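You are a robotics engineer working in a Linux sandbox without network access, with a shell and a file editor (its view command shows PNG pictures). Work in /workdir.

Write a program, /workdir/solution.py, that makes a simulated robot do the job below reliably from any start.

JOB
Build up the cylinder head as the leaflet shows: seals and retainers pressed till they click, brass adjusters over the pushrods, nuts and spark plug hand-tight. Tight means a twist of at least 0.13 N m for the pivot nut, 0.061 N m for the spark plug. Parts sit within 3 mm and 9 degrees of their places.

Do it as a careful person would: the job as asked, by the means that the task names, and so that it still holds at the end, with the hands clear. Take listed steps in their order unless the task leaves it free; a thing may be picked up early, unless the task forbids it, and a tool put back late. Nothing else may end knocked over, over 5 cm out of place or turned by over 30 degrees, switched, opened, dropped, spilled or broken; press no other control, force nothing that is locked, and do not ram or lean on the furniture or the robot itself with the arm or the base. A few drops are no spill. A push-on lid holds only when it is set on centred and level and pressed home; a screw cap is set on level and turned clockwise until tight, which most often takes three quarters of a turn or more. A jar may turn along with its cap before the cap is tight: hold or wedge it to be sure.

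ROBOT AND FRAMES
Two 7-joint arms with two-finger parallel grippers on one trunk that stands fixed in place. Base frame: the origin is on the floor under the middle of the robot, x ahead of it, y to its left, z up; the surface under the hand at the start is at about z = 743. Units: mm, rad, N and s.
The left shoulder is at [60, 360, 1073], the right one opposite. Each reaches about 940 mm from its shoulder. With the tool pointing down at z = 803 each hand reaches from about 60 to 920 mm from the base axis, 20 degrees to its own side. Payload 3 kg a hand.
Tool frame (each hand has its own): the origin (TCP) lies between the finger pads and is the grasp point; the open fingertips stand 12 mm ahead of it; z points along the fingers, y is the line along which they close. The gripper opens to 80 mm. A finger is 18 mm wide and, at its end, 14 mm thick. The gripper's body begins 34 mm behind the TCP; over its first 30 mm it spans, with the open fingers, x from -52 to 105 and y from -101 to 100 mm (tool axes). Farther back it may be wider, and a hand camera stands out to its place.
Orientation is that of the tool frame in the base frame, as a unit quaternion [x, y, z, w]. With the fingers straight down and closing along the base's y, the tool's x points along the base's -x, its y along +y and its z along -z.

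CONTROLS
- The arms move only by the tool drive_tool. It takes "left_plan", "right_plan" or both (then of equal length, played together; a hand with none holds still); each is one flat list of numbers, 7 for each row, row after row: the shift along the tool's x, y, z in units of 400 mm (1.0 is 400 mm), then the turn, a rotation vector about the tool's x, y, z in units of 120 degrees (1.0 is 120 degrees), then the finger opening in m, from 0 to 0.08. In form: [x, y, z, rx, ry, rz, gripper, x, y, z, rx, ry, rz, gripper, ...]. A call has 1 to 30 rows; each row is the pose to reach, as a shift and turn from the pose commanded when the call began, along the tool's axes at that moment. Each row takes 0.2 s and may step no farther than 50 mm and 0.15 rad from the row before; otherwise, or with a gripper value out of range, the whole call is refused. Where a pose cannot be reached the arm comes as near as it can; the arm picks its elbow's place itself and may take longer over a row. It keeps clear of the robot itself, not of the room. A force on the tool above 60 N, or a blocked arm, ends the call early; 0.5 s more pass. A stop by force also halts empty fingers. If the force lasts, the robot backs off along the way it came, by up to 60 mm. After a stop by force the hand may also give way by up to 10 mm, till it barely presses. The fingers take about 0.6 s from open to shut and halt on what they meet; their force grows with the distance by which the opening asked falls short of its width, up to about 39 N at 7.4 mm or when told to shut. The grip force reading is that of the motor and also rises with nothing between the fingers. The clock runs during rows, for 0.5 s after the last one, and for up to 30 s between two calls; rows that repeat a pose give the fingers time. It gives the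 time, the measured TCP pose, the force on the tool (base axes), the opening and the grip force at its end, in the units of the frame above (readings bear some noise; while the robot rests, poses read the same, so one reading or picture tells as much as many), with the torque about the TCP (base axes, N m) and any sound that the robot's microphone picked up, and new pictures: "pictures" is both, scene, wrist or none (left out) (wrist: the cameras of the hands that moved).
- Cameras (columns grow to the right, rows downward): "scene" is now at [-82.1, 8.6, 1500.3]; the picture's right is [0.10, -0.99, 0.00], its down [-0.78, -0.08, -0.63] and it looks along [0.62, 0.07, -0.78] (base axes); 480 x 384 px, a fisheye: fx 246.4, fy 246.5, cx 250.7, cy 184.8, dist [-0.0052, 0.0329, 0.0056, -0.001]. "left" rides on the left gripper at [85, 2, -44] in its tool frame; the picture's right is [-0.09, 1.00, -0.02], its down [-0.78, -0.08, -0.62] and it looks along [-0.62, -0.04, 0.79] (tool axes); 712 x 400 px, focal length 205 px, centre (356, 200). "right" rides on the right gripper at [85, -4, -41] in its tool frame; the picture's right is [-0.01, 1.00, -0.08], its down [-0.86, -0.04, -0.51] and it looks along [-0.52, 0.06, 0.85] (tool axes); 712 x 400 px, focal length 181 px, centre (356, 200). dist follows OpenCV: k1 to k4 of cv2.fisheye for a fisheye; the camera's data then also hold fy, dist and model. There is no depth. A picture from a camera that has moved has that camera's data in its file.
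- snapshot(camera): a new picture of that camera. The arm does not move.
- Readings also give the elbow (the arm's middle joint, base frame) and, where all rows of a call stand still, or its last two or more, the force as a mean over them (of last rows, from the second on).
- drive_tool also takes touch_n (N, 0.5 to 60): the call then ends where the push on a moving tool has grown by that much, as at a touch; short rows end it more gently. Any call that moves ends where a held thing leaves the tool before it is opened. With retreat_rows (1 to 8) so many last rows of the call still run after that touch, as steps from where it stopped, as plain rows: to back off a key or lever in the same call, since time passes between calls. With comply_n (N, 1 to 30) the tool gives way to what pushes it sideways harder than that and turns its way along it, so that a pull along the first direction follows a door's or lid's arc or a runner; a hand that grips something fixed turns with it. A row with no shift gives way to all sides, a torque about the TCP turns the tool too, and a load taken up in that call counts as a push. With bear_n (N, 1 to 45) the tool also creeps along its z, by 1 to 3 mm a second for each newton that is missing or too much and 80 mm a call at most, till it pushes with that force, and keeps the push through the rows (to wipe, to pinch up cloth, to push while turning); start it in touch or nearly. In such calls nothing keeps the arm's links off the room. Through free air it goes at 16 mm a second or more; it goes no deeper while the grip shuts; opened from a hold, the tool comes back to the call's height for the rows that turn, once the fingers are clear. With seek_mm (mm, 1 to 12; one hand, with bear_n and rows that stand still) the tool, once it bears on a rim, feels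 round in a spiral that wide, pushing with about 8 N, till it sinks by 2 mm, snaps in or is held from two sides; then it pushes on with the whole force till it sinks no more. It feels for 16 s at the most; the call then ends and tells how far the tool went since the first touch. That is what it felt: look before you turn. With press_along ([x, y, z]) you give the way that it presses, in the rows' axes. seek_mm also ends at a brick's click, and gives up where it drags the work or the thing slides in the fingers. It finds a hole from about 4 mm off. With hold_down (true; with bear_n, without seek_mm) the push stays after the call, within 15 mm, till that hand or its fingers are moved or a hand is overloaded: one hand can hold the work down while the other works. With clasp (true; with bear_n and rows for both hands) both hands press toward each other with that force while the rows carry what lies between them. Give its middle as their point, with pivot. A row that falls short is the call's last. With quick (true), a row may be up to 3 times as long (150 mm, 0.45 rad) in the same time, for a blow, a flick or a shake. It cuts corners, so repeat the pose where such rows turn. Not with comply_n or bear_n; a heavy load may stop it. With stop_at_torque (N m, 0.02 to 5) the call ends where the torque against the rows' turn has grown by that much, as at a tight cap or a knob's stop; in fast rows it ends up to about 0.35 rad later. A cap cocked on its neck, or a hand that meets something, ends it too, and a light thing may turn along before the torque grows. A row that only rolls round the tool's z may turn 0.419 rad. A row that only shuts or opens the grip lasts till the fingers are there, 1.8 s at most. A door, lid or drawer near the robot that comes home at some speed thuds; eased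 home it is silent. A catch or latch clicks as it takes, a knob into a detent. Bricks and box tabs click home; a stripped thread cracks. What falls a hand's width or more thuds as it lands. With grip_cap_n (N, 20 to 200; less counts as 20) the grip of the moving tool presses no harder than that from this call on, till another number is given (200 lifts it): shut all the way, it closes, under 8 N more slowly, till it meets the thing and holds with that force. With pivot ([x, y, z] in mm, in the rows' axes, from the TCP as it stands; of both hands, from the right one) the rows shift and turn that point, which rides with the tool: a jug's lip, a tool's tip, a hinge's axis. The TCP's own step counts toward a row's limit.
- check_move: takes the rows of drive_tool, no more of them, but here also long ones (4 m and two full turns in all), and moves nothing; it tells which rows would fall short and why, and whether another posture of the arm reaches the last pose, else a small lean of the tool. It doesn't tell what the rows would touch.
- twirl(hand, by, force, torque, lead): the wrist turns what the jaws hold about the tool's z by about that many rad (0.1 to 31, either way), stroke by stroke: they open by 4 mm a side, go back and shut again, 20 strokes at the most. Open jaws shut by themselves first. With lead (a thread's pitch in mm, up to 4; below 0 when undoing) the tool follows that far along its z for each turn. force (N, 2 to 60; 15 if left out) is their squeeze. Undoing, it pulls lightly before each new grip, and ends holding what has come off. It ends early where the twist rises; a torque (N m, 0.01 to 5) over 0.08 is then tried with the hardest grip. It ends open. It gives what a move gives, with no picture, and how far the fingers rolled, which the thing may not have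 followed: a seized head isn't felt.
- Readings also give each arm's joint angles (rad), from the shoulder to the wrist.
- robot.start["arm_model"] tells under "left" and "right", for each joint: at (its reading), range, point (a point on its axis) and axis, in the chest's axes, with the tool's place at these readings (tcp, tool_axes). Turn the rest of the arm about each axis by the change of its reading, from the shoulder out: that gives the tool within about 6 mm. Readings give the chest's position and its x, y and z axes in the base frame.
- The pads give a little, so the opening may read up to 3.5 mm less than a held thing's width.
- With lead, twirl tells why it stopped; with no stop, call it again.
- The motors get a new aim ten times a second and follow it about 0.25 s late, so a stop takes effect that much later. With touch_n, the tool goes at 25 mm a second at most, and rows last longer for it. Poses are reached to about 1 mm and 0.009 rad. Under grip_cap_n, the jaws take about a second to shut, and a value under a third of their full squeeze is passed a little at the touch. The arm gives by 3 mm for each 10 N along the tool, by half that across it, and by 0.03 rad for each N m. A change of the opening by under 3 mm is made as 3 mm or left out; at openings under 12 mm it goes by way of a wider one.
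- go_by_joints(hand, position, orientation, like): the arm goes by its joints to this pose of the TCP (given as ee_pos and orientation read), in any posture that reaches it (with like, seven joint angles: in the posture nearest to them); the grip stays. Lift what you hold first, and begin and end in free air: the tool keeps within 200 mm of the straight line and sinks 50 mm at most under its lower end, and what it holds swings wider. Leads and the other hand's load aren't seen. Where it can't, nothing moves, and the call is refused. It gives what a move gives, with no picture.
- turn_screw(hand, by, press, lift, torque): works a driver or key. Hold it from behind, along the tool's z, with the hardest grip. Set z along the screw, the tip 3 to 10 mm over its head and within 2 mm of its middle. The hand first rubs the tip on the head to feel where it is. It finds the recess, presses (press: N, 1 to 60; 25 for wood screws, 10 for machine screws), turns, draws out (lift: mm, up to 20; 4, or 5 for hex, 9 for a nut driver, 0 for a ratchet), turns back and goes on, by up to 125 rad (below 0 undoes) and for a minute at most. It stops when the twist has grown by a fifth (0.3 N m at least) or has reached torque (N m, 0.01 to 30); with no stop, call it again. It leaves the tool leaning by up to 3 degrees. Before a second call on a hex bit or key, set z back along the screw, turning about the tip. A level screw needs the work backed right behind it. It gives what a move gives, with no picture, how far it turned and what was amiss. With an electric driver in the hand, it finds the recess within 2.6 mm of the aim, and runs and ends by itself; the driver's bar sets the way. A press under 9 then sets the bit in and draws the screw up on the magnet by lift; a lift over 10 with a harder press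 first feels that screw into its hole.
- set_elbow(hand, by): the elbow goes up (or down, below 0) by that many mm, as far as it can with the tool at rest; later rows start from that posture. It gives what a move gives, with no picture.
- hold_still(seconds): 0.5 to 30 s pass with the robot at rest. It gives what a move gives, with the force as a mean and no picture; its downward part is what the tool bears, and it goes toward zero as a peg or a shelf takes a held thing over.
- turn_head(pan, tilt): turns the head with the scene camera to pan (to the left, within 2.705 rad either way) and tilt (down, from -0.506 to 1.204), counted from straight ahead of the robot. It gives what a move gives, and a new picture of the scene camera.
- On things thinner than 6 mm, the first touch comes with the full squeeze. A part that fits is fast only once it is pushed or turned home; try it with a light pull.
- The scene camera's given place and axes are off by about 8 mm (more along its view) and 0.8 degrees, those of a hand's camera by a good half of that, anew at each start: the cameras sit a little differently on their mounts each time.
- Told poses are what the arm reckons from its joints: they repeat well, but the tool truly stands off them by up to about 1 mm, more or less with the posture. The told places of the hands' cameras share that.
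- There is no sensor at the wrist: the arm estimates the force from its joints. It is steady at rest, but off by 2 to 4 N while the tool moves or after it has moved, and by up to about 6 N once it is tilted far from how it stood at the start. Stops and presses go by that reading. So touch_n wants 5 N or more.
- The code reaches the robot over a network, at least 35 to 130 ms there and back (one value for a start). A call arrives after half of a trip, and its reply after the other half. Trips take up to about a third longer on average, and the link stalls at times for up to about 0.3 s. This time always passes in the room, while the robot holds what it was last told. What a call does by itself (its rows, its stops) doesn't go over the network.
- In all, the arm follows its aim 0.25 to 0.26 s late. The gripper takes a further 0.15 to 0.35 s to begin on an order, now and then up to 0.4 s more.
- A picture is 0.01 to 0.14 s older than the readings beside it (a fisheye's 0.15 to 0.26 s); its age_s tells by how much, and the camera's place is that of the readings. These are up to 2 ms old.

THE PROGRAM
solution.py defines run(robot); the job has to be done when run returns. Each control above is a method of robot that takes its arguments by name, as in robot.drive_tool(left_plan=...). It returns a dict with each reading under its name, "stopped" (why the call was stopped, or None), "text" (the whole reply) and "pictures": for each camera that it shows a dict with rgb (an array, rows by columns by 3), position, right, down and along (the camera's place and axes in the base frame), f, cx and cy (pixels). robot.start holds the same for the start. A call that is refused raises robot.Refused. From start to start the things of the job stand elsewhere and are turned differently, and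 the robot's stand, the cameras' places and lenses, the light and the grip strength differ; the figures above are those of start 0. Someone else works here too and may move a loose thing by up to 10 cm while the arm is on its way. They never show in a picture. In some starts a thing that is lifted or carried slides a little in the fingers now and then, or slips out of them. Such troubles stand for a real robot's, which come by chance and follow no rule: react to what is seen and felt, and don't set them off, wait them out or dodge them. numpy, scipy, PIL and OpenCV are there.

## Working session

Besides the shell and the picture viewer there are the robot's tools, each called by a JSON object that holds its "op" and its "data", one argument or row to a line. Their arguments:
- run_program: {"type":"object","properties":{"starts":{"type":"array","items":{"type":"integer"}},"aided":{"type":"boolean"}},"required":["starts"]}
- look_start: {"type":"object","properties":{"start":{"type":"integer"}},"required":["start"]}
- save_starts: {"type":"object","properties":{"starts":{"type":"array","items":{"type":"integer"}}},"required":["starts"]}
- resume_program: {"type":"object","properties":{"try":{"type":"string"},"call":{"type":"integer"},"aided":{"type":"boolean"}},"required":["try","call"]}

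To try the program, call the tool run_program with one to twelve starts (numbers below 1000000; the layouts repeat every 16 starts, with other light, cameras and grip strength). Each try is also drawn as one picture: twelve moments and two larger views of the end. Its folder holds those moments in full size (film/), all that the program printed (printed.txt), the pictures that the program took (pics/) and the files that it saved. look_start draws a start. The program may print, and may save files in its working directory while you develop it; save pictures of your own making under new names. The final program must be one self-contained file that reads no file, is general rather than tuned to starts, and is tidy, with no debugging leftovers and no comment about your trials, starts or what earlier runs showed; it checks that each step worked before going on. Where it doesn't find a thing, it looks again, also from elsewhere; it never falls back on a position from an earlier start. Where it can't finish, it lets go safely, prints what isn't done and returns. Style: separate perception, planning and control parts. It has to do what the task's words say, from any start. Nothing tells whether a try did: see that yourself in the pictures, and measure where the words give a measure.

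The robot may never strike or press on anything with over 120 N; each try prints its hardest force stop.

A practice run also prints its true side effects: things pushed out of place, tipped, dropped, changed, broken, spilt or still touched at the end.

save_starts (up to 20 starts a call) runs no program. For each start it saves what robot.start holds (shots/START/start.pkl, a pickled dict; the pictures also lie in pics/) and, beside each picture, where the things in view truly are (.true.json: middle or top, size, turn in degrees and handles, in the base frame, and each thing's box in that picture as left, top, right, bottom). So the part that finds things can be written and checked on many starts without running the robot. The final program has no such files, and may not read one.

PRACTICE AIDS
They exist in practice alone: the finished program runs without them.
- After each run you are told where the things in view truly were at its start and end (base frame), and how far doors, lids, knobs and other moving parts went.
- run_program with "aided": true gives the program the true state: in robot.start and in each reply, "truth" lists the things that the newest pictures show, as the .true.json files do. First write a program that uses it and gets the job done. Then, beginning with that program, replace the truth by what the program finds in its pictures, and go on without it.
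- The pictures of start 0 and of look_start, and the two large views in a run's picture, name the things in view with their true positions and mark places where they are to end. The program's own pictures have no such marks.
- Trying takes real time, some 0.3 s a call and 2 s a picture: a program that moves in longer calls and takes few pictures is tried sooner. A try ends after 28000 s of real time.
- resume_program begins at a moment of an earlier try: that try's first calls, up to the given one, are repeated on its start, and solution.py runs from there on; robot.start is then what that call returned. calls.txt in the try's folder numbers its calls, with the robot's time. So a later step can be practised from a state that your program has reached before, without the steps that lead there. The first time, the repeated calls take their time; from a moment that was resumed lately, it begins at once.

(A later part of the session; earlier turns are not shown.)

```bash
cd /workdir && cat src/e_parts* src/e_sight*
```

```text
# ======================================================================================
# Perception: loose parts
# ======================================================================================

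# Mean and spread of (brightness, red over green, blue over green), as logarithms against the table's.
LOOKS = {
    "table": ((0, 0, 0), (0.09, 0.03, 0.03)),
    "shade": ((-0.35, 0, 0), (0.3, 0.04, 0.05)),
    "wood": ((-0.5, 0.32, -0.15), (0.35, 0.09, 0.1)),
    "metal": ((-0.12, 0.06, 0.06), (0.4, 0.05, 0.05)),
    "black": ((-0.9, 0.08, 0.09), (0.35, 0.06, 0.06)),
    "brass": ((-0.25, 0.28, -0.48), (0.45, 0.1, 0.22)),
    "green": ((-0.9, -0.38, -0.2), (0.4, 0.18, 0.11)),
    "dull green": ((-0.7, -0.16, -0.08), (0.35, 0.07, 0.06)),
    "blue": ((-0.75, -0.17, 0.43), (0.45, 0.11, 0.16)),
    "white": ((0.32, 0.1, 0.07), (0.22, 0.05, 0.05)),
}
SQUAT = ("seal", "spring", "retainer", "nut")
ON_SIDE = turn(Y * np.pi / 2) @ turn(Z * np.pi / 2)


@dataclass(eq=False)
class Part:
    kind: str
    body: Body
    disturbed: bool = False  # it has fallen or been moved, and so may rest on any face

    @property
    def middle(self):
        return self.body.place(middle_of(self.kind))

    @property
    def shell(self):
        return self.body.place(shell_of(self.kind))

    @property
    def uprightness(self):
        return self.body.pose.R[2, 2]

    @property
    def lying(self):
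        return abs(self.uprightness) < 0.5

    @property
    def level_axis(self):
        """The level axis of a resting part along which it is usually gripped."""
        return self.body.pose.R[:, 2 if self.lying and self.kind != "rocker" else 0]

    def carried(self, pose):
        """The part moved by a pose; this also takes a held part between tool and base frame."""
        return replace(self, body=replace(self.body, pose=pose @ self.body.pose))


@cache
def shell_of(kind):
    return np.concatenate([solid.shell(5) for solid in SHAPES[kind]])


def middle_of(kind):
    return Z * shell_of(kind)[:, 2].max() / 2


def resting(kind, spot, axes, scale):
    """The part with these axes, resting on the level of spot with its middle above it."""
    offset = axes @ middle_of(kind) * [1, 1, 0] + Z * (shell_of(kind) @ axes[2]).min()
    return Body(SHAPES[kind], Pose(spot - offset * scale, axes), scale)


def come_to_rest(part, level):
    """The part after it has been let go just over a level: on the face that was most nearly down."""
    axes = part.body.pose.R
    up = max(np.r_[axes.T, -axes.T], key=lambda axis: axis[2])
    axes = turn(unit(np.cross(up, Z)) * np.arccos(min(up[2], 1))) @ axes
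    if part.kind in SQUAT and axes[2, 2] < -0.5:
        axes = axes @ DOWN  # both ends are alike
    return Part(part.kind, resting(part.kind, [*part.middle[:2], level], axes, part.body.scale), True)


class Colours:
    """Per pixel and paint, the evidence that a view shows that paint rather than bare ground: 0 to 200."""

    def __init__(self, view, fixed, table):
        self.view, drawn = view, view.render(fixed, 2)
        self.on_table = view.free & (drawn == 0)
        self.on_wood = view.free & (drawn == PAINTS.index("wood"))
        self.on_wood &= cv2.dilate(np.uint8(drawn > PAINTS.index("wood")), None) == 0
        red, green, blue = view.light()
        look = np.dstack([(red + green + blue) / 3, red - green, blue - green])
        ground = self.on_table & (view.render([table]) > 0)
        look -= np.median(look[ground][::5], 0) if ground.any() else 0
        self.bare = self.on_table & (norm(look[..., 1:], axis=2) < 0.06)
        look[..., 0] -= smooth_fill(look[..., 0], self.bare)
        look[..., 1:] /= np.maximum(norm(look[..., 1:], axis=2, keepdims=True) / 0.52, 1)
        fits = {name: likelihood(look, *LOOKS[name]) for name in LOOKS}
        if self.on_wood.any():
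            fits["wood"] += likelihood(look, np.median(look[self.on_wood], 0), (0.35, 0.06, 0.05))
        fits["metal"] += 0.25 * fits["shade"]  # it mirrors the table
        fits["brass"] += 0.6 * (look[..., 0] > 0.1)  # glare
        fits["green"] += 0.5 * fits["dull green"]
        usual = fits["table"] + 0.25 * fits["shade"] + self.on_wood * fits["wood"] + 0.6
        self.evidence = np.dstack([np.uint8(100.5 + 50 * np.clip(np.log((fits[p] + 0.15) / usual), -2, 2)) for p in PAINTS])

    def known(self, on_board):
        return (self.on_table | self.on_wood) if on_board else self.on_table

    def match(self, body):
        """Summed evidence over the pixels that a body would cover, and their number."""
        drawn = self.view.render([body])
        rows, columns = np.nonzero((drawn > 0) & self.known(True))
        values = np.maximum(self.evidence[rows, columns, drawn[rows, columns]] / 100 - 1, -0.5)
        values = values[self.on_table[rows, columns] | (values > 0)]
        return np.array([values.sum(), len(values)])


def likelihood(look, mean, spread):
    off = (look - np.float32(mean)) / np.float32(spread)
    return np.exp(-0.5 * np.einsum("ijk,ijk->ij", off, off)) / np.float32(15.75 * np.prod(spread))


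def smooth_fill(values, known):
    """A smooth surface through the known values."""
    small = cv2.resize(np.dstack([values * known, np.float32(known)]), None, fx=0.25, fy=0.25,
                       interpolation=cv2.INTER_AREA)
    total, weight = cv2.split(cv2.GaussianBlur(small, (0, 0), 3) + 0.03 * cv2.GaussianBlur(small, (0, 0), 15))
    return cv2.resize(total / (weight + 1e-4), values.shape[::-1])


PLAN_STEP = 2.0


def plan_view(colours, spots, on_board):
    """The views' evidence, averaged over a level grid of points."""
    total, weights = 0.0, 0.02
    for c in colours:
        pixels, depth = c.view.project(spots), c.view.camera().local(spots)[..., 2]
        weight = sample(np.pad(np.float32(c.known(on_board))[1:-1, 1:-1], 1), pixels)
        weight *= np.float32((depth > 20) * (300 / np.maximum(depth, 200)) ** 3)
        total = total + weight[..., None] * (sample(c.evidence, pixels) / np.float32(100) - 1)
        weights = weights + weight
    return total / weights[..., None]


def stencil(body):
    """The paints of a body near the origin as seen from above, and a band of ground round it."""
    reach = norm(body.hull[:, :2], axis=1).max() + 14
    ground = grid(span(reach, PLAN_STEP), span(reach, PLAN_STEP), -1.0)
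    entries = body.entries(1e5 * Z, ground.reshape(-1, 3)) - 1e-8 * np.arange(len(body.solids))[:, None]
    paints = np.array([PAINTS.index(s.paint) for s in body.solids])[entries.argmin(0)]
    paints = np.where(entries.min(0) < 1, paints, 0).reshape(ground.shape[:2])
    away = ndimage.distance_transform_edt(paints == 0) * PLAN_STEP
    return paints, (away > 7) & (away < 13)


def likely_places(plan, spots, frame, kind, axes, scale, count):
    """Bodies of a kind, resting with the given axes turned any way, that suit a plan view."""
    round_about = kind != "rocker" and axes[2, 2] > 0.9
    yaws = [0.0] if round_about else rad(np.arange(0, 360, 15))
    anything = np.maximum(plan[..., PAINTS.index("metal"):].max(2), 0)
    layers, scores = cv2.split(plan), []
    for yaw in yaws:
        paints, band = stencil(resting(kind, np.zeros(3), turn(Z * yaw) @ axes, scale))
        areas = {p: int((paints == p).sum()) ** 0.5 for p in np.unique(paints)[1:]}
        inside = sum(cv2.filter2D(layers[p], -1, np.float32(paints == p) / a) for p, a in areas.items())
        scores.append(inside / sum(areas.values()) - cv2.filter2D(anything, -1, np.float32(band) / band.sum()))
    best, turns = np.max(scores, 0), np.argmax(scores, 0)
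    peaks = np.argwhere((best == ndimage.maximum_filter(best, 9)) & (best > 0.05))
    peaks = sorted(map(tuple, peaks), key=lambda i: -best[i])[:count]
    return [resting(kind, spots[i], frame @ turn(Z * yaws[turns[i]]) @ axes, scale) for i in peaks]


def nearest_views(views, body, others, count):
    merit = [v.sees(body.hull, others).mean() ** 2 / max(v.camera().local(body.pose.p)[2], 50) for v in views]
    return [views[i] for i in np.argsort(merit)[::-1][:count] if merit[i] > 0.2 * max(merit)]


def pin_down(views, kind, guess, others, slack=5.5):
    """Edge support and exact place of a part that is known to about slack mm."""
    upright = guess.pose.R[2, 2] > 0.9
    turns = rad([-20, 0, 20]) if kind == "nut" and upright else [0.0]
    play = 0.16 if kind in ("nut", "rocker") or not upright else 0.0
    moves = lattice(span(slack, 0.7), span(slack, 0.7), (0,), span(play, 0.04))
    _, body = best_scored(search_edges(views, adjusted(guess, np.array([0, 0, 0, a])), moves, others) for a in turns)
    return refit(views, body, (1.5, 1.5, 0.4, play / 2 + 1e-4), (2, 1.5), others)


def overlaps(kind, body, others):
    points = body.place(shell_of(kind))
    return any(other.distance(points).min() < -2.5 for other in others)


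def appraisals(colours, kind, guess, others, slack=5.5):
    """(edge support, colour evidence, part) after a guess has been fitted; a rocker is tried both ways round."""
    near = nearest_views([c.view for c in colours], guess, others, 5)
    middle = Pose(guess.place(middle_of(kind)))
    for flip in (0, np.pi)[:bool(near) * (2 if kind == "rocker" else 1)]:
        turned = replace(guess, pose=middle.turned(Z * flip) @ middle.inverse() @ guess.pose)
        support, body = pin_down(near, kind, turned, others, slack)
        total, area = sum(c.match(body) for c in colours if c.view in near)
        yield support, total / (area + 5), Part(kind, body)


def rated(colours, kind, guess, others):
    """How convincing a guess is, and the part fitted to it."""
    results = [(0.0, None)]
    if not overlaps(kind, replace(guess, scale=0.6 * guess.scale), others):
        results += [(min(support - 0.2, 0.35) * min(colour, 0.8), part)
                    for support, colour, part in appraisals(colours, kind, guess, others)
                    if support > 0.3 and not overlaps(kind, part.body, others)]
    return best_scored(results)


def find_table(colours, head):
    """The table top round the head, as far as the views show it."""
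    frame = Pose(head.place([0, 0, -DECK_HEIGHT]), head.pose.R)
    ground = grid(span(420, 6), span(660, 6), 0)
    bare = plan_view(colours, frame.apply(ground), False)[..., 0] > -0.45
    labels, _ = ndimage.label(ndimage.binary_opening(bare, iterations=3))
    main = labels == np.argmax(np.append(np.bincount(labels.ravel())[1:], 0)) + 1
    if main.sum() < 500:
        return None
    rim = cv2.approxPolyDP(cv2.convexHull(np.float32(ground[main][:, :2])), 5, True)
    return Body([Prism(rim[:, 0], -1, 0)], frame)


class Finder:
    """Finds parts that rest on the table or on the head's board, in a set of views."""

    CONVINCING = 0.04

    def __init__(self, colours, bench, middle, reach):
        self.colours, self.bench, self.plans = colours, bench, {}
        head = bench.head
        ground = grid(span(reach[0], PLAN_STEP), span(reach[1], PLAN_STEP), 0) @ head.pose.R.T
        self.surfaces = {False: ground + [*middle[:2], bench.level]}
        if (abs(head.local(middle)[:2]) < np.add(reach, (75, 130))).all():
            board = grid(span(86, PLAN_STEP), span(128, PLAN_STEP), 0) @ head.pose.R.T
            self.surfaces[True] = board + head.place([0, -16, BOARD_TOP])

    def guesses(self, kind, axes):
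        head = self.bench.head
        rise = 4 * round((resting(kind, np.zeros(3), axes, 1.0).place(middle_of(kind))[2] + 1) / 4)
        for on_board, spots in self.surfaces.items():
            if (on_board, rise) not in self.plans:
                self.plans[on_board, rise] = plan_view(self.colours, spots + Z * rise, on_board)
            plan = self.plans[on_board, rise]
            for guess in likely_places(plan, spots, head.pose.R, kind, axes, head.scale, 3 if on_board else 12):
                if self.bench.overhang(guess.place(middle_of(kind)), on_board) < 8:
                    yield guess

    def find(self, kind, count, taken, rests):
        """Up to count parts of a kind that are not among those already taken."""
        others = self.bench.fixed + [part.body for part in taken]
        results = [rated(self.colours, kind, g, others) for axes in rests for g in self.guesses(kind, axes)]
        found = []
        for merit, part in sorted(results, key=lambda result: -result[0]):
            if merit > self.CONVINCING and all(norm(part.middle - p.middle) > 12 for p in found):
                found.append(part)
        return found[:count]


def find_standing_rods(views, bench, middle, reach):
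    """Pushrods that stand upright near middle, the clearest first."""
    scale, axes = bench.head.scale, bench.rack.pose.R
    stem = Body([Round(3, 36, 86, edges="s")], Pose([*middle[:2], bench.level + 4]), scale)
    moves = lattice(span(reach[0], 0.8), span(reach[1], 0.8), axes=axes)
    traces = [Trace(view, stem, 8, [bench.head]) for view in views]
    scores = sum(t.scores(stem, moves) for t in traces) / (sum(len(t.points) for t in traces) + 10)
    rods = []
    for _ in range(4):
        move = moves[scores.argmax()]
        guess = replace(adjusted(stem, move), solids=SHAPES["pushrod"])
        support, body = refit(nearest_views(views, guess, bench.fixed, 6), guess, (1, 1, 2), (2, 1.5), bench.fixed)
        rods += [Part("pushrod", body)] * int(support > 0.4)
        scores[norm(moves - move, axis=1) < 16] = -1
    return rods


@dataclass
class Bench:
    """What is known of the work place."""

    head: Body
    rack: Body
    leaflet: Body
    table: Body = None
    loose: list = field(default_factory=list)
    fitted: list = field(default_factory=list)

    @property
    def fixed(self):
        return [self.head, self.rack, self.leaflet]

    @property
    def level(self):
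        return self.head.place([0, 0, -DECK_HEIGHT])[2]

    def overhang(self, point, on_board=False):
        """How far a point lies outside the rim of the board or the table."""
        base = self.head if on_board else self.table
        return base.solids[0].side_distance(base.local(point)[None, :2])[0]

    def obstacles(self, but=None):
        return self.fixed + [part.body for part in self.loose + self.fitted if part is not but]

    def colours(self, views):
        near = Body([box(-200, 260, -400, 400, -1, 0)], self.head.pose.at_height(self.level))
        known = self.fixed + [part.body for part in self.fitted]
        return [Colours(view, known, self.table or near) for view in views]


# ======================================================================================
# Perception: taking stock, and close looks
# ======================================================================================

LARGEST_FIRST = ("plug", "rocker", "spring", "retainer", "seal", "nut", "pushrod")


def find_bench(views, guess):
    """The fixed things and the table, or None; this also corrects the cameras' mounts."""
    for hand in HANDS:
        own = [view for view in views if view.hand == hand]
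        own[0].fix[:3] = mount_shift(own)
    support, head = calibrate(views, search_head(views, guess)[1])
    if support < 0.35:
        return None
    bench = Bench(head, find_rack(views[2::2], head)[1], find_leaflet(views, head)[1])
    bench.table = find_table(bench.colours(views), head)
    return bench if bench.table else None


def rests_of(kind, tumbled):
    """The axes with which a kind of part may be resting."""
    if kind in ("plug", "pushrod"):
        return [ON_SIDE]
    if kind == "rocker" and tumbled:
        return [np.eye(3), turn(X * np.pi / 2), turn(-X * np.pi / 2), turn(-Y * 0.12) @ turn(X * np.pi)]
    return [np.eye(3), ON_SIDE] if tumbled and kind in SQUAT else [np.eye(3)]


def find_parts(views, bench, kinds, middle, reach, tumbled=False):
    """Parts of the listed kinds round middle that the bench does not know yet."""
    finder, found = Finder(bench.colours(views), bench, middle, reach), []
    if "pushrod" in kinds:
        rods = find_standing_rods(views, bench, bench.rack.pose.p, (45, 120))
        found = [r for r in rods if all(norm(r.middle - p.middle) > 12 for p in bench.loose)][:kinds.count("pushrod")]
    for kind in LARGEST_FIRST:
        count = kinds.count(kind) - sum(part.kind == kind for part in found)
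        found += finder.find(kind, count, bench.loose + found, rests_of(kind, tumbled)) if count else []
    return [replace(part, disturbed=tumbled) for part in found]


def other_rests(part):
    """The ways in which a disturbed part might rest at its place."""
    spot, yaw = [*part.middle[:2], part.shell[:, 2].min()], heading(part.level_axis)
    for axes in rests_of(part.kind, True) if part.disturbed and part.kind in (*SQUAT, "rocker") else ():
        for degrees in range(-90, 90, 18) if axes is ON_SIDE else (0,):
            yield resting(part.kind, spot, turn(Z * (yaw + rad(degrees))) @ axes, part.body.scale)


def sighted(view, part, bench):
    """A loose part's exact place in a close view, or None if it is not there."""
    others = bench.obstacles(but=part)
    if part.kind == "pushrod" and not part.lying:
        support, body = pin_down([view], part.kind, part.body, others, 3.5)
        return Part(part.kind, body) if support > 0.3 else None
    colours = bench.colours([view])
    guesses = [(part.body, 5.5), (part.body, 14)] + [(guess, 5.6) for guess in other_rests(part)]
    results = [(support + colour / 4 - slack / 100, found) for guess, slack in guesses
               for support, colour, found in appraisals(colours, part.kind, guess, others, slack)]
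    return best_scored([(0.32, None), *results])[1]


def head_in_view(view, bench, *screens):
    """The head's place as one close view has it, which takes in the errors of the arm's present posture."""
    return refit([view], bench.head, (1, 1, 1), (2, 1.5), [part.body for part in (*bench.fitted, *screens)])[1]


def seen_on_head(view, bench, home):
    """The part that was fitted last, as it really sits at or over its home; None if it does not show."""
    head = head_in_view(view, bench)
    others, error = [head] + [part.body for part in bench.fitted[:-1]], head.pose.p - bench.head.pose.p
    turns = {"nut": (0, -20, 20), "plug": (0, -20, 20), "rocker": (0, -9, 9, -18, 18)}.get(home.kind, (0,))
    results = [(0.38, None)]
    for rise, degrees in itertools.product((0, 3, 6, 9, 12), turns):
        guess = adjusted(home.body, np.append(error + Z * rise, rad(degrees)))
        support, body = refit([view], guess, (0.4, 0.4, 1, 0.1), (3, 1.5), others)
        if Trace(view, body, 2, others).shown > 0.25:
            results.append((support - 0.04 * (rise > 0), Part(home.kind, adjusted(body, -error))))
    return best_scored(results)[1]


def slid(held, values):
    """A held part shifted by values[:3] and swung by values[3] about the line between the pads."""
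    return held.carried(Pose(6 * Z + values[:3], turn(Y * values[3])) @ Pose(-6 * Z))


def fit_held(view, held, prior, reaches):
    fit = fit_edges(lambda values: [(view, slid(held, values).carried(view.tool).body, None, ())], prior, reaches)
    return fit.support[0], slid(held, fit.values)


def squeezed(view, part):
    """A resting part, in the tool frame, after the pads have shut on it and so squared it up."""
    across = view.tool.R[:, 1]
    skew = wrap(heading(across) - heading(part.level_axis), np.pi / 2) * (part.kind == "rocker" or part.lying)
    centre = part.middle - across * view.tool.local(part.middle)[1]
    held = part.carried(view.tool.inverse() @ Pose(centre, turn(Z * skew)) @ Pose(-part.middle))
    return fit_held(view, held, (0.8, 0.4, 0.05, 1e-4), (2, 1.5))[1]


def after_carrying(view, held):
    """The held part as it now lies between the pads; the same object if it has not slid."""
    support, _ = fit_held(view, held, (0.5, 0.3, 0.05, 1e-4), (2, 1.5))
    if support > 0.38:
        return held
    moves = lattice(span(9, 0.7), (0,), span(8, 0.7) + 5, axes=view.tool.R)
    swung = (slid(held, np.array([0, 0, 0, swing])).carried(view.tool) for swing in span(0.375, 0.075))
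    _, body = best_scored(search_edges([view], part.body, moves) for part in swung)
    better, moved = fit_held(view, Part(held.kind, body).carried(view.tool.inverse()), (0.8, 0.3, 0.8, 0.04), (2, 1.5))
    return moved if better > support + 0.18 else held
```

```bash
cd /workdir && cat src/j_job*
```

```text
# ======================================================================================
# Control: the job
# ======================================================================================

TRIES = 16


class Fitter:
    """Fits the parts one by one, and checks each step before the next."""

    def __init__(self, robot):
        self.crew = Crew(robot)
        self.todo = list(PLACES)
        self.fast = False  # whether the part that was set in last has clicked or come tight
        self.last_seen = None  # of a part that has gone missing
        self.taken_from = None  # the stance at which the held part was gripped, and the level it stood on

    @property
    def bench(self):
        return self.crew.bench

    @property
    def arm(self):
        return self.crew.arm

    def loose(self, kind):
        return [part for part in self.bench.loose if part.kind == kind]

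    def missing(self):
        known = Counter(part.kind for part in self.bench.loose + self.bench.fitted)
        return list((Counter(kind for kind, _ in PLACES) - known).elements())

    def build(self):
        self.crew.survey([kind for kind, _ in PLACES])
        if self.missing():
            self.crew.search(self.missing())
        while self.todo:
            if self.todo[0][0] == "pushrod":
                self.persist(self.free_later_parts)
            self.persist(self.advance, *self.todo[0])
            self.todo.pop(0)

    def persist(self, step, *arguments):
        """Repeat a step, with a recovery after each setback, till it tells that it is done."""
        for _ in range(TRIES):
            try:
                self.recover()
                if step(*arguments):
                    return
            except Setback as setback:
                print(f"{self.todo[0][0]}: {setback}; trying again")
        raise Impasse(f"the {self.todo[0][0]} could not be fitted")

    def recover(self):
        """Come to an empty hand and to knowing where the parts are."""
        self.empty_hand()
        if self.last_seen is not None:
            near, self.last_seen = self.last_seen, None
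            self.crew.search(self.missing(), near)

    def empty_hand(self):
        """Put a part that is still held back where it was, or else on a free spot."""
        arm = self.arm
        if arm.lost_its_load:
            self.last_seen, arm.held = arm.pose.p, None
        if arm.held:
            home, level = self.taken_from
            self.crew.travel(home.moved(Z * 42))
            if arm.insert(home.p[2], 12):
                return self.let_go(level)
            for stance in self.crew.planner().set_downs(arm.hand, arm.held, arm.opening, home.tilt):
                return self.put_down(stance)
            raise Setback("there is no room to put it down")

    def advance(self, kind, spot):
        """Take the next step with a part; gives True once it is seen in its place and is fast."""
        fitting = FITTINGS[kind]
        if len(self.bench.fitted) + len(self.todo) == len(PLACES):
            self.fit(kind, spot)
            return False
        self.inspect(spot)
        if self.fast:
            return True
        self.fast = self.tighten(kind, spot) if fitting.thread else self.press_home(kind, spot)
        return False

    def fit(self, kind, spot):
        """Set a part of the kind in at the spot, or else find one or make one easier to take."""
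        planners = {part: self.crew.planner(part) for part in self.loose(kind)}
        for part, planner in planners.items():
            if way := self.crew.first_followable(planner.direct_ways(part, spot)):
                self.pick(part, way[0])
                return self.set_in(spot, way[1].yaw)
        for part, planner in planners.items():
            if self.relay(part, planner.relay_ways(part, spot)):
                return None
        return self.free(*planners) if planners else self.crew.search(self.missing())

    def relay(self, part, ways):
        if way := self.crew.first_followable(ways):
            self.pick(part, way[0])
            self.put_down(way[1])
        return bool(way)

    def free(self, *parts):
        """Get at one of these parts: by raking it out, by clearing a neighbour away, or by a very close grip."""
        for part in parts:
            neighbours = [p for p in self.bench.loose if p is not part and p.body.distance(part.shell).min() < 35
                          and (p.lying or p.kind != "pushrod")]
            if (self.rake(part) or any(self.relay(p, self.crew.planner(p).relays(p)) for p in neighbours)
                    or any(self.relay(part, self.crew.planner(part).relays(part, margins=[m])) for m in (SNUG, 0))):
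                return
        raise Impasse(f"a {parts[0].kind} lies where the hands cannot get at it")

    def free_later_parts(self):
        """While a pushrod is still at hand, rake out the parts that the fingers cannot get at."""
        for part in self.bench.loose:
            if part.kind != "pushrod" and not any(self.crew.planner(part).grasps(part)):
                if self.rake(part):
                    return False
        return True

    def look_at(self, part, view):
        seen = sighted(view, part, self.bench)
        if seen is None:
            self.bench.loose.remove(part)
            self.last_seen = part.middle
            raise Setback(f"the {part.kind} is not where it was")
        return seen

    def pick(self, part, grasp):
        arm = self.crew.use(grasp.hand)
        views = [self.crew.look(grasp.stance.moved(Z * LOOK_RISE), grasp.opening)]
        seen = self.look_at(part, views[0])
        stance = following(grasp.stance, part, seen)
        change, part.body = turn_vector(seen.body.pose.R @ part.body.pose.R.T), seen.body
        if norm(change) > 1:
            part.disturbed = False
            raise Setback(f"the {part.kind} lies another way")
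        if arm.feel(stance.moved(Z * (LOOK_RISE - 10)), stance, stride=5, picture=True) > 3.5:
            self.crew.rise()
            raise Setback("the fingers met something")
        _, part.body = refit(views + [arm.view()], part.body, (1, 1, 0.8), (2, 1.5), self.bench.obstacles(but=part))
        arm.shut()
        if not -3.5 < arm.opening - grasp.width < 3.5:
            arm.release(grasp.opening)
            self.crew.rise()
            raise Setback("the grip missed")
        self.bench.loose.remove(part)
        arm.held, self.taken_from = squeezed(arm.view(), part), (arm.stance, part.shell[:, 2].min())

    def put_down(self, stance):
        self.crew.travel(stance.moved(Z * 20))
        self.arm.feel(stance.moved(-Z * 8), stride=3)
        self.let_go(self.bench.level)

    def let_go(self, level):
        arm = self.arm
        self.bench.loose.append(come_to_rest(arm.held.carried(arm.pose), level))
        arm.release(arm.opening + 11)
        self.crew.rise()

    def line_up(self, spot, yaw):
        """Bring the held part just over its stem or bore; gives the stance that will seat it."""
        arm, head, fitting = self.arm, self.bench.head, FITTINGS[self.arm.held.kind]
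        over = Z * ((fitting.mouth - fitting.seated) * head.scale + HOVER)
        for _ in range(2):
            seat = seat_stance(arm.hand, arm.held, head, spot, yaw)
            self.crew.travel(seat.moved(over + 14 * Z))
            arm.feel(seat.moved(over), picture=True)
            view, before = arm.view(), arm.held
            arm.held = after_carrying(view, before)
            if arm.held is before:
                break
            print(f"the {before.kind} has slid in the fingers")
            yaws = [stance.yaw for stance in self.crew.planner().seatings(arm.hand, arm.held, spot)]
            if not yaws:
                raise Setback("it sits awry in the fingers")
            yaw = min(yaws, key=lambda other: abs(other - seat.yaw))
        seat = seat_stance(arm.hand, arm.held, head_in_view(view, self.bench, arm.held.carried(view.tool)), spot, yaw)
        arm.feel(seat.moved(over - 2 * Z), stride=1)
        return seat

    def set_in(self, spot, yaw):
        arm, kind = self.arm, self.arm.held.kind
        fitting, head = FITTINGS[kind], self.bench.head
        seat, clicks, went_in = self.line_up(spot, yaw), arm.clicks, False
        with suppress(Setback):
            went_in = arm.insert(seat.p[2], min((fitting.mouth - fitting.seated) / 2 + 0.3, 5.0))
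        if not (went_in or arm.clicks > clicks or arm.lost_its_load):
            raise Setback("it did not go in")
        self.bench.fitted.append(seated_part(head, kind, spot, fitting.seated))
        arm.release(fitting.width * head.scale + RELEASE)
        self.fast = arm.clicks > clicks if fitting.straddle else not fitting.thread

    def inspect(self, spot):
        """Make sure by eye that the part that was set in last sits as it should by now."""
        bench, part, seen = self.bench, self.bench.fitted[-1], None
        fitting = FITTINGS[part.kind]
        home = seated_part(bench.head, part.kind, spot, fitting.final)
        due = home if self.fast else seated_part(bench.head, part.kind, spot, fitting.seated)
        self.crew.rise()
        for hand, stance in self.crew.planner().inspection_stances(home.middle, self.arm.stance.yaw):
            self.crew.use(hand)
            seen = seen_on_head(self.crew.look(stance, 50), bench, home) or seen
            if seen and sits_well(seen, due, 2.5 if self.fast else 5.5):
                part.body = due.body
                return
        if seen and fitting.thread:
            self.fast = False
            return
        bench.fitted.pop()
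        if seen:
            bench.loose.insert(0, seen)
            raise Setback("it sits askew or too high")
        self.last_seen = home.middle
        raise Setback("it is not on the head")

    def press_home(self, kind, spot):
        """Press on the part's top with both fingertips; gives whether it has clicked."""
        part, fitting, scale = self.bench.fitted[-1], FITTINGS[kind], self.bench.head.scale
        top, wide = [*spot, fitting.seated + 2 * middle_of(kind)[2]], fitting.straddle * scale + 9
        yaws = dict.fromkeys(HANDS, self.arm.stance.yaw)
        hand, stance = self.crew.planner(part).working_stance(self.bench.head.place(top), wide, yaws)
        arm = self.crew.use(hand)
        head, clicks = head_in_view(self.crew.look(stance.moved(Z * 30), wide), self.bench), arm.clicks
        if arm.feel(replace(stance, p=head.place(top) + Z * (FINGER_TIP + 3))) > 4:
            raise Setback("the fingers met something")
        arm.release(fitting.straddle * scale + 1.2)
        arm.press(51, 8)
        return arm.clicks > clicks

    def tighten(self, kind, spot):
        """Screw a nut or the plug down from above; gives whether it came tight."""
        head, fitting, thread = self.bench.head, FITTINGS[kind], FITTINGS[kind].thread
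        opening, tips = fitting.width * head.scale + 12, head.place([*spot, thread.tips])
        yaws = {hand: easy_yaw(hand, tips) for hand in HANDS}
        hand, stance = self.crew.planner(self.bench.fitted[-1]).working_stance(tips, opening, yaws)
        arm = self.crew.use(hand)
        head = head_in_view(self.crew.look(stance.moved(Z * 30), opening), self.bench)
        left, lead = fitting.seated - fitting.final, thread.pitch * head.scale
        for _ in range(6):
            tips = head.place([*spot, thread.tips + np.clip(left, 0, 2 * thread.pitch)])
            if arm.feel(replace(stance, p=tips + Z * FINGER_TIP)) > 4:
                raise Setback("the fingers met something")
            turned, tight = arm.twirl(4 * np.pi, 1.6 * thread.tight, lead)
            left -= thread.pitch * turned / (2 * np.pi)
            if tight:
                arm.twirl(1.5, 2.2 * thread.tight, lead)
                return True
        return False

    def rake(self, part):
        """Nudge a part out into the open with a pushrod, and put that back; gives whether that was possible."""
        planner = self.crew.planner(part)
        options = ((grasp, stroke[0], rod) for rod in self.loose("pushrod")
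                   for grasp in self.crew.planner(rod).rod_grasps(rod)
                   if (stroke := planner.rake_stroke(part, grasp.hand, grasp.held)))
        option = self.crew.first_followable(options)
        if option is None:
            return False
        grasp, lookout, rod = option
        self.pick(rod, grasp)
        arm = self.arm
        for _ in range(20):
            part.body = self.look_at(part, self.crew.look(lookout.moved(Z * 30))).body
            stroke = not any(planner.grasps(part, [0], [ROOMY])) and planner.rake_stroke(part, arm.hand, arm.held)
            if not stroke:
                break
            start, lookout = stroke
            self.crew.travel(start.moved(Z * 30))
            if arm.feel(start, stride=5) < 4:
                height = arm.pose.p[2] + 2 * bool(arm.reply["stopped"] or arm.force[2] > TOUCH)
                left = arm.feel(start.at_height(height), lookout.at_height(height), stride=5)
                part.body = part.carried(Pose(max(STROKE - left, 0) * unit(lookout.p - start.p))).body
        self.empty_hand()
        return True

    def withdraw(self):
        """Put down what is still held, and take the hands away from the work."""
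        if self.bench:
            with suppress(Setback, Impasse):
                self.empty_hand()
        with suppress(Setback):
            self.crew.travel(rest_stance(self.arm.hand))


def run(robot):
    fitter = Fitter(robot)
    try:
        fitter.build()
    except (Impasse, Setback) as trouble:
        print(f"Stopped: {trouble}")
    fitter.withdraw()
    if fitter.todo:
        print("Not done:", ", ".join(kind for kind, _ in fitter.todo))
    else:
        print("The cylinder head is built up.")
```

```bash
cd /workdir && cat src/d_scene* src/f_reach* src/g_plan*
```

```text
# ======================================================================================
# Perception: the fixed things of the scene
# ======================================================================================

TABLE_GUESS = 743.0
MOUNT_ERROR = (3, 3, 5, 0.006, 0.006, 0.006)
WARMTH = {"table": 0.0, "wood": 1.0, "brass": 0.9, "metal": 0.35, "black": 0.3}


def paint_probes(solids, foot, step, margin=22):
    """Points on and round a model that show from its front, with how reddish each should be."""
    body = Body(solids, Pose())
    rim = np.concatenate([s.corners for s in solids if isinstance(s, Prism)])
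    xs, ys = (np.arange(a - margin, b + margin, step) for a, b in zip(rim.min(0), rim.max(0)))
    ground = np.array([(x, y, foot) for x in xs for y in ys])
    eye = np.array([-1500.0, 0.0, 4000.0])
    shares = np.vstack([body.entries(eye, ground), np.ones(len(ground))])
    points = eye + (ground - eye) * shares.min(0)[:, None]
    warmth = np.array([WARMTH[s.paint] for s in solids] + [WARMTH["table"]])[shares.argmin(0)]
    hidden = [body.hides(np.array([-220.0, y, 300.0]), points) for y in (-120, 120)]
    shown = ~np.any(hidden, 0)
    return points[shown], warmth[shown]


def search_by_paint(views, probes, spots, yaws, count):
    """The count best poses, among a grid of spots and yaws, at which the probes' colours show."""
    points, expected = probes
    score = np.zeros((len(yaws), *spots.shape[:2]))
    for view in views:
        red, green, _ = view.light()
        warmth = np.where(view.free, red - green, np.nan)
        for (i, yaw), row in itertools.product(enumerate(yaws), range(len(spots))):
            seen = sample(warmth, view.project(spots[row, :, None] + points @ turn(Z * yaw).T))
            known = np.isfinite(seen)
            seen, n = np.nan_to_num(seen), known.sum(-1) + 1e-6
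            mean_seen, mean_expected = seen.sum(-1) / n, known @ expected / n
            together = seen @ expected / n - mean_seen * mean_expected
            spread_seen = (seen ** 2).sum(-1) / n - mean_seen ** 2 + 0.05 ** 2
            spread_expected = known @ expected ** 2 / n - mean_expected ** 2 + 0.15 ** 2
            likeness = np.maximum(together, 0) / np.sqrt(spread_seen * spread_expected)
            score[i, row] += likeness ** 3 * n / len(points)
    peaks = np.argwhere(score == ndimage.maximum_filter(score, 3))
    peaks = sorted(map(tuple, peaks), key=lambda i: -score[i])[:count]
    return [Pose(spots[i[1:]], turn(Z * yaws[i[0]])) for i in peaks]


def grid(xs, ys, z):
    x, y = np.meshgrid(xs, ys, indexing="ij")
    return np.dstack([x, y, np.full(x.shape, z)])


def mean_support(fit, count):
    return np.average(fit.support[:count], weights=np.add(fit.shown[:count], 0.02))


def mount_shift(views):
    """How far a camera stands off its told place, from where it sees the finger pads."""
    moves = lattice(span(10.5, 0.7), span(10.5, 0.7), span(22, 1.4))
    scores = 0
    for view in views:
        pads = Body(finger_pads(view.opening), view.tool)
        turned = np.c_[moves[:, :3] @ view.camera().R.T, moves[:, 3:]]
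        scores = scores + Trace(view, pads, 6, None).scores(pads, turned)
    return views[0].fix[:3] - moves[scores.argmax(), :3]


def search_head(views, guess):
    """Match the head in single views, then settle its distance and size by all of them."""
    results = []
    for view in sorted(views, key=lambda v: -len(Trace(v, guess, 6).points))[:3]:
        camera = view.camera()
        moves = lattice(span(22, 2.2), span(22, 2.2), (0,), span(0.09, 0.03), span(0.1, 0.02), camera.R)
        _, head = search_edges([view], guess, moves)
        sight = (head.pose.p - camera.p) / head.scale
        slides = np.outer(1 - head.scale + span(0.12, 0.004), [*sight, 0, 1])
        results.append(search_edges(views, head, slides))
    return best_scored(results)


def find_head(views):
    """The head's rough place, or None."""
    spots = grid(np.arange(380, 900, 11), span(620, 11), TABLE_GUESS + DECK_HEIGHT)
    probes = paint_probes(HEAD, -DECK_HEIGHT, 16)
    poses = search_by_paint(views, probes, spots, rad(span(56, 8)), 3)
    score, head = best_scored(search_head(views, Body(HEAD, pose)) for pose in poses)
    return head if score > 0.09 else None


def calibrate(views, head):
    """Fit the head's place and size together with the errors of the cameras' mounts."""
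    fixes = {view.hand: view.fix for view in views}

    def arrange(values):
        body, fix = adjusted(head, values[:5]), dict(zip(fixes, values[5:].reshape(-1, 6)))
        pads = [(v, Body(finger_pads(v.opening), v.tool), fix[v.hand], None) for v in views]
        return [(v, body, fix[v.hand], ()) for v in views] + pads

    prior = (5, 5, 5, 0.05, 0.03) + MOUNT_ERROR * len(fixes)
    fit = fit_edges(arrange, prior, (4, 3, 2, 1.5), np.concatenate([np.zeros(5), *fixes.values()]))
    for fix, values in zip(fixes.values(), fit.values[5:].reshape(-1, 6)):
        fix[:] = values
    return mean_support(fit, len(views)), adjusted(head, fit.values)


def refit(views, body, prior, reaches, others=()):
    """Refine a body's place by its edges; prior bounds its shift, turn and growth."""
    if not views:
        return 0.0, body
    fit = fit_edges(lambda values: [(v, adjusted(body, values), None, others) for v in views], prior, reaches)
    return mean_support(fit, len(views)), adjusted(body, fit.values)


def find_rack(views, head):
    middle = head.place([0, 0, -DECK_HEIGHT])
    spots = grid(span(200, 9), span(420, 9), 0) @ head.pose.R.T + middle
    points, warmth = paint_probes(RACK, 0, 11, 18)
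    yaws = heading(head.pose.R[:, 0]) + rad(span(30, 10))
    moves = lattice(span(14, 2), span(14, 2), (0,), span(0.1, 0.02))
    poses = search_by_paint(views[::2], (points * head.scale, warmth), spots, yaws, 6)
    _, rack = best_scored(search_edges(views, Body(RACK, pose, head.scale), moves, [head]) for pose in poses)
    return refit(views, rack, (2, 2, 0.5, 0.02), (3, 2), [head])


def find_leaflet(views, head):
    """Find the foot line of the leaflet behind the head first, and then its whole outline."""
    upright, results = turn(X * np.pi / 2), []
    for y in (-120, -40, 40, 120):
        foot = Body(LEAFLET_FOOT, Pose(head.place([170, y, -DECK_HEIGHT]), head.pose.R @ upright))
        moves = lattice(span(110, 2), (0,), (0,), span(0.36, 0.012), axes=head.pose.R)
        face = Body(LEAFLET_FACE, search_edges(views, foot, moves, [head])[1].pose)
        moves = lattice(span(8, 2.7), span(50, 2), (0,), (0,), span(0.08, 0.01), face.pose.R @ upright.T)
        results.append(search_edges(views, face, moves, [head]))
    support, face = refit(views, best_scored(results)[1], (3, 3, 0.1, 0.02, 0.02), (4, 2), [head])
    return support, replace(face, solids=LEAFLET)


# ======================================================================================
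# Planning: stances and reach
# ======================================================================================

SIDE = {"left": 1, "right": -1}
SHOULDER = {hand: np.array([60.0, 360.0 * side, 1073.0]) for hand, side in SIDE.items()}
WRIST_BACK, WRIST_OFFSET, FULL_STRETCH = 207.0, 88.0, 708.0
UPPER_ARM, FOREARM, FOREARM_CRANK = 326.6, 392.8, rad(12.1)
YAW_MIDDLE, YAW_PLAY = rad(45), rad(155)


def attitude(yaw, tilt):
    return turn(Z * yaw) @ turn(Y * tilt) @ DOWN


@dataclass(frozen=True)
class Stance:
    """A pose of a hand whose fingers close along a level line.

    At yaw 0 the camera is on the robot's side; a positive tilt raises the camera.
    """

    p: np.ndarray
    yaw: float
    tilt: float = 0.0

    @cached_property
    def pose(self):
        return Pose(self.p, attitude(self.yaw, self.tilt))

    def moved(self, by):
        return replace(self, p=self.p + by)

    def at_height(self, z):
        return self.moved(Z * (z - self.p[2]))

    def toward(self, other, share):
        return Stance(self.p + share * (other.p - self.p),
                      self.yaw + share * (other.yaw - self.yaw),
                      self.tilt + share * (other.tilt - self.tilt))

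    def angle_to(self, other):
        return np.hypot(other.yaw - self.yaw, other.tilt - self.tilt)


def easy_yaw(hand, p):
    """The yaw at which the wrist's last joint is in the middle of its range."""
    return heading(p - SHOULDER[hand]) - SIDE[hand] * YAW_MIDDLE


def stance_for(hand, p, yaw, tilt=0.0):
    """The stance with its yaw counted so that the wrist gets there within its range."""
    middle = easy_yaw(hand, p)
    return Stance(np.asarray(p, float), middle + wrap(yaw - middle), tilt)


def stance_of(hand, pose, roll):
    """The stance of a measured pose, with its yaw counted as the wrist's last joint is wound."""
    wound = easy_yaw(hand, pose.p) + SIDE[hand] * (roll + YAW_MIDDLE)
    yaw = wound + wrap(heading(pose.R[:, 1]) - np.pi / 2 - wound)
    along = turn(-Z * yaw) @ pose.R[:, 2]
    return Stance(pose.p, yaw, np.arctan2(-along[0], -along[2]))


def wrist_of(hand, pose):
    along = pose.R[:, 2]
    flange = pose.p - WRIST_BACK * along
    inward = SHOULDER[hand] - flange
    return flange + WRIST_OFFSET * unit(inward - along * (inward @ along))


def stretch(hand, stance):
    return norm(wrist_of(hand, stance.pose) - SHOULDER[hand])


def wrist_bend(hand, stance):
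    """How far the hand is bent down from the line of the forearm; a straight wrist is apt to flip over."""
    line = wrist_of(hand, stance.pose) - SHOULDER[hand]
    outward, length, along = unit(line * [1, 1, 0]), norm(line), stance.pose.R[:, 2]
    rise = np.arccos(min((length ** 2 + FOREARM ** 2 - UPPER_ARM ** 2) / (2 * length * FOREARM), 1))
    return np.arcsin(line[2] / length) - rise - FOREARM_CRANK + np.pi / 2 - np.arctan2(along @ outward, -along[2])


def in_reach(hand, stance, slack=0.0):
    twist = abs(stance.yaw - easy_yaw(hand, stance.p))
    return twist < YAW_PLAY + slack / 100 and 205 - slack < stretch(hand, stance) < FULL_STRETCH + slack


def brought_in_reach(hand, stance):
    outward = unit((stance.p - SHOULDER[hand]) * [1, 1, 0])
    while stretch(hand, stance) > FULL_STRETCH - 25:
        stance = stance.moved(-10 * outward)
    while stretch(hand, stance) < 240:
        stance = stance.moved(10 * outward)
    return stance


def rest_stance(hand):
    return Stance(np.array([330.0, 540.0 * SIDE[hand], 1110.0]), 0.0)


def survey_stances(hand, head):
    """Stances from which a hand sees its side of the table, and the head from several sides."""
    side, table = SIDE[hand], head.pose.at_height(TABLE_GUESS).p
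    looks = [(-190, 300, 240, 0), (50, 330, 310, 0), (40, 120, 310, -90),
             (-100, 90, 240, -45), (-180, 40, 240, 0), (-90, -70, 240, 35)]
    return [brought_in_reach(hand, stance_for(hand, table + head.pose.R @ [x, side * y, z],
                                              heading(head.pose.R[:, 0]) + side * rad(yaw)))
            for x, y, z, yaw in looks]


# ======================================================================================
# Planning: room and routes
# ======================================================================================

SNUG, TIGHT, ROOMY, WIDE = 1, 2, 6, 16
LOW_CARRY = 45.0


class Relief:
    """The height of whatever stands highest, on a millimetre grid over the bench."""

    HALF = np.array([520, 760])

    def __init__(self, bench, but=None):
        self.frame, self.level, self.grown = bench.head.pose.at_height(0), bench.level, {}
        self.heights = np.full(2 * self.HALF, self.level, np.float32)
        for body in bench.obstacles(but):
            xs, ys = (np.arange(cells.min() - 1, cells.max() + 2) for cells in self.cells(body.hull))
            ground = self.frame.apply(grid(xs - self.HALF[0], ys - self.HALF[1], self.level))
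            entry = body.entries(body.pose.at_height(self.level + 1e5).p, ground.reshape(-1, 3)).min(0)
            tops = self.level + 1e5 * (1 - np.minimum(entry, 1)).reshape(len(xs), len(ys))
            self.heights[np.ix_(xs, ys)] = np.maximum(self.heights[np.ix_(xs, ys)], tops)

    def cells(self, points):
        cells = np.rint(self.frame.local(points)[:, :2]).astype(int) + self.HALF
        return tuple(np.clip(cells, 1, 2 * self.HALF - 2).T)

    def headroom(self, points, margin):
        """How far the points could sink before one comes on anything within margin beside it."""
        if margin not in self.grown:
            self.grown[margin] = cv2.dilate(self.heights, np.ones((2 * margin + 1,) * 2, np.uint8))
        return (points[:, 2] - self.grown[margin][self.cells(points)]).min()


@cache
def finger_points(opening):
    """Points on the fingers, but for their very tips, which may come down to the ground."""
    return np.concatenate([solid.shell(4.5) for solid in fingers(opening, FINGER_TIP - 3)])


def hand_points(camera):
    """Points on the palm, the wrist and the camera with its stalk, in the tool frame."""
    case = camera.apply(CAMERA_CASE.shell(6))
    stalk = np.linspace((35, 0, -92), case.mean(0), 12)[:, None] + 9 * np.r_[np.eye(3), -np.eye(3)]
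    shells = [s.shell(6) for s in PALM] + [s.shell(14) for s in WRIST]
    return np.concatenate([case, stalk.reshape(-1, 3), *shells])


def steps_along(way, length=14.0, angle=0.12):
    """Stances along a way, with both its ends."""
    return [way[0]] + [a.toward(b, share) for a, b in zip(way, way[1:])
                       for share in shares(max(norm(b.p - a.p) / length, a.angle_to(b) / angle), 1.0)[1:]]


class Room:
    """Tells how much room a hand and its load have on the bench as it is, but for one part."""

    FOREARM = Round(70, -75, 0).shell(20)

    def __init__(self, bench, cameras, but=None):
        self.relief = Relief(bench, but)
        self.bodies = {hand: hand_points(camera) for hand, camera in cameras.items()}

    def headrooms(self, hand, stance, opening, margin, held=None):
        pose = stance.pose
        yield self.relief.headroom(pose.apply(finger_points(round(opening))), margin)
        for thinning in (23, 1):
            yield self.relief.headroom(pose.apply(self.bodies[hand][::thinning]), margin) - min(margin, ROOMY)
        yield self.relief.headroom(wrist_of(hand, pose) + self.FOREARM, WIDE)
        if held:
            yield self.relief.headroom(pose.apply(held.shell), margin)

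    def admits(self, hand, stance, opening, margin, rise=0.0, held=None):
        """Whether the hand can come straight down to a stance from rise above it."""
        return (all(room >= 0 for room in self.headrooms(hand, stance, opening, margin, held))
                and in_reach(hand, stance) and in_reach(hand, stance.moved(Z * rise)))

    def safe_height(self, hand, stance, opening, held):
        """The lowest height at which the hand may travel through the place of a stance."""
        lowest = stance.pose.apply(held.shell if held else [Z * FINGER_TIP])[:, 2].min()
        spare = min(self.headrooms(hand, stance, opening, WIDE, held)) - WIDE
        return stance.p[2] - min(spare, lowest - self.relief.level - LOW_CARRY)

    def routes(self, hand, a, b, opening, held):
        middle = a.toward(b, 0.5)
        inward = unit((SHOULDER[hand] - middle.p) * [1, 1, 0])
        for detour in [[]] + [[middle.moved(by * inward)] for by in (110, 220, -110)]:
            path = steps_along([a, *detour, b])
            heights = np.array([self.safe_height(hand, s, opening, held) for s in path])
            low, top = max(a.p[2], heights[0] + 2), heights.max()
            start = path[max(np.argmax(heights > low) - 2, 0)] if held and not detour else a
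            way = [a.at_height(low), start.at_height(low)] * (start is not a)
            way += [start.at_height(max(low, top))] + [s.at_height(max(s.p[2], top)) for s in (*detour, b)]
            yield [*way, b]

    def route(self, hand, a, b, opening, held=None):
        """Stances from a up, across and down to b, as well in reach as can be. A load stays low while it can."""
        tried = []
        for way in self.routes(hand, a, b, opening, held):
            tried.append((-sum(not in_reach(hand, s, slack=8) for s in steps_along(way)), way))
            if tried[-1][0] == 0:
                break
        return best_scored(tried)[1]
```

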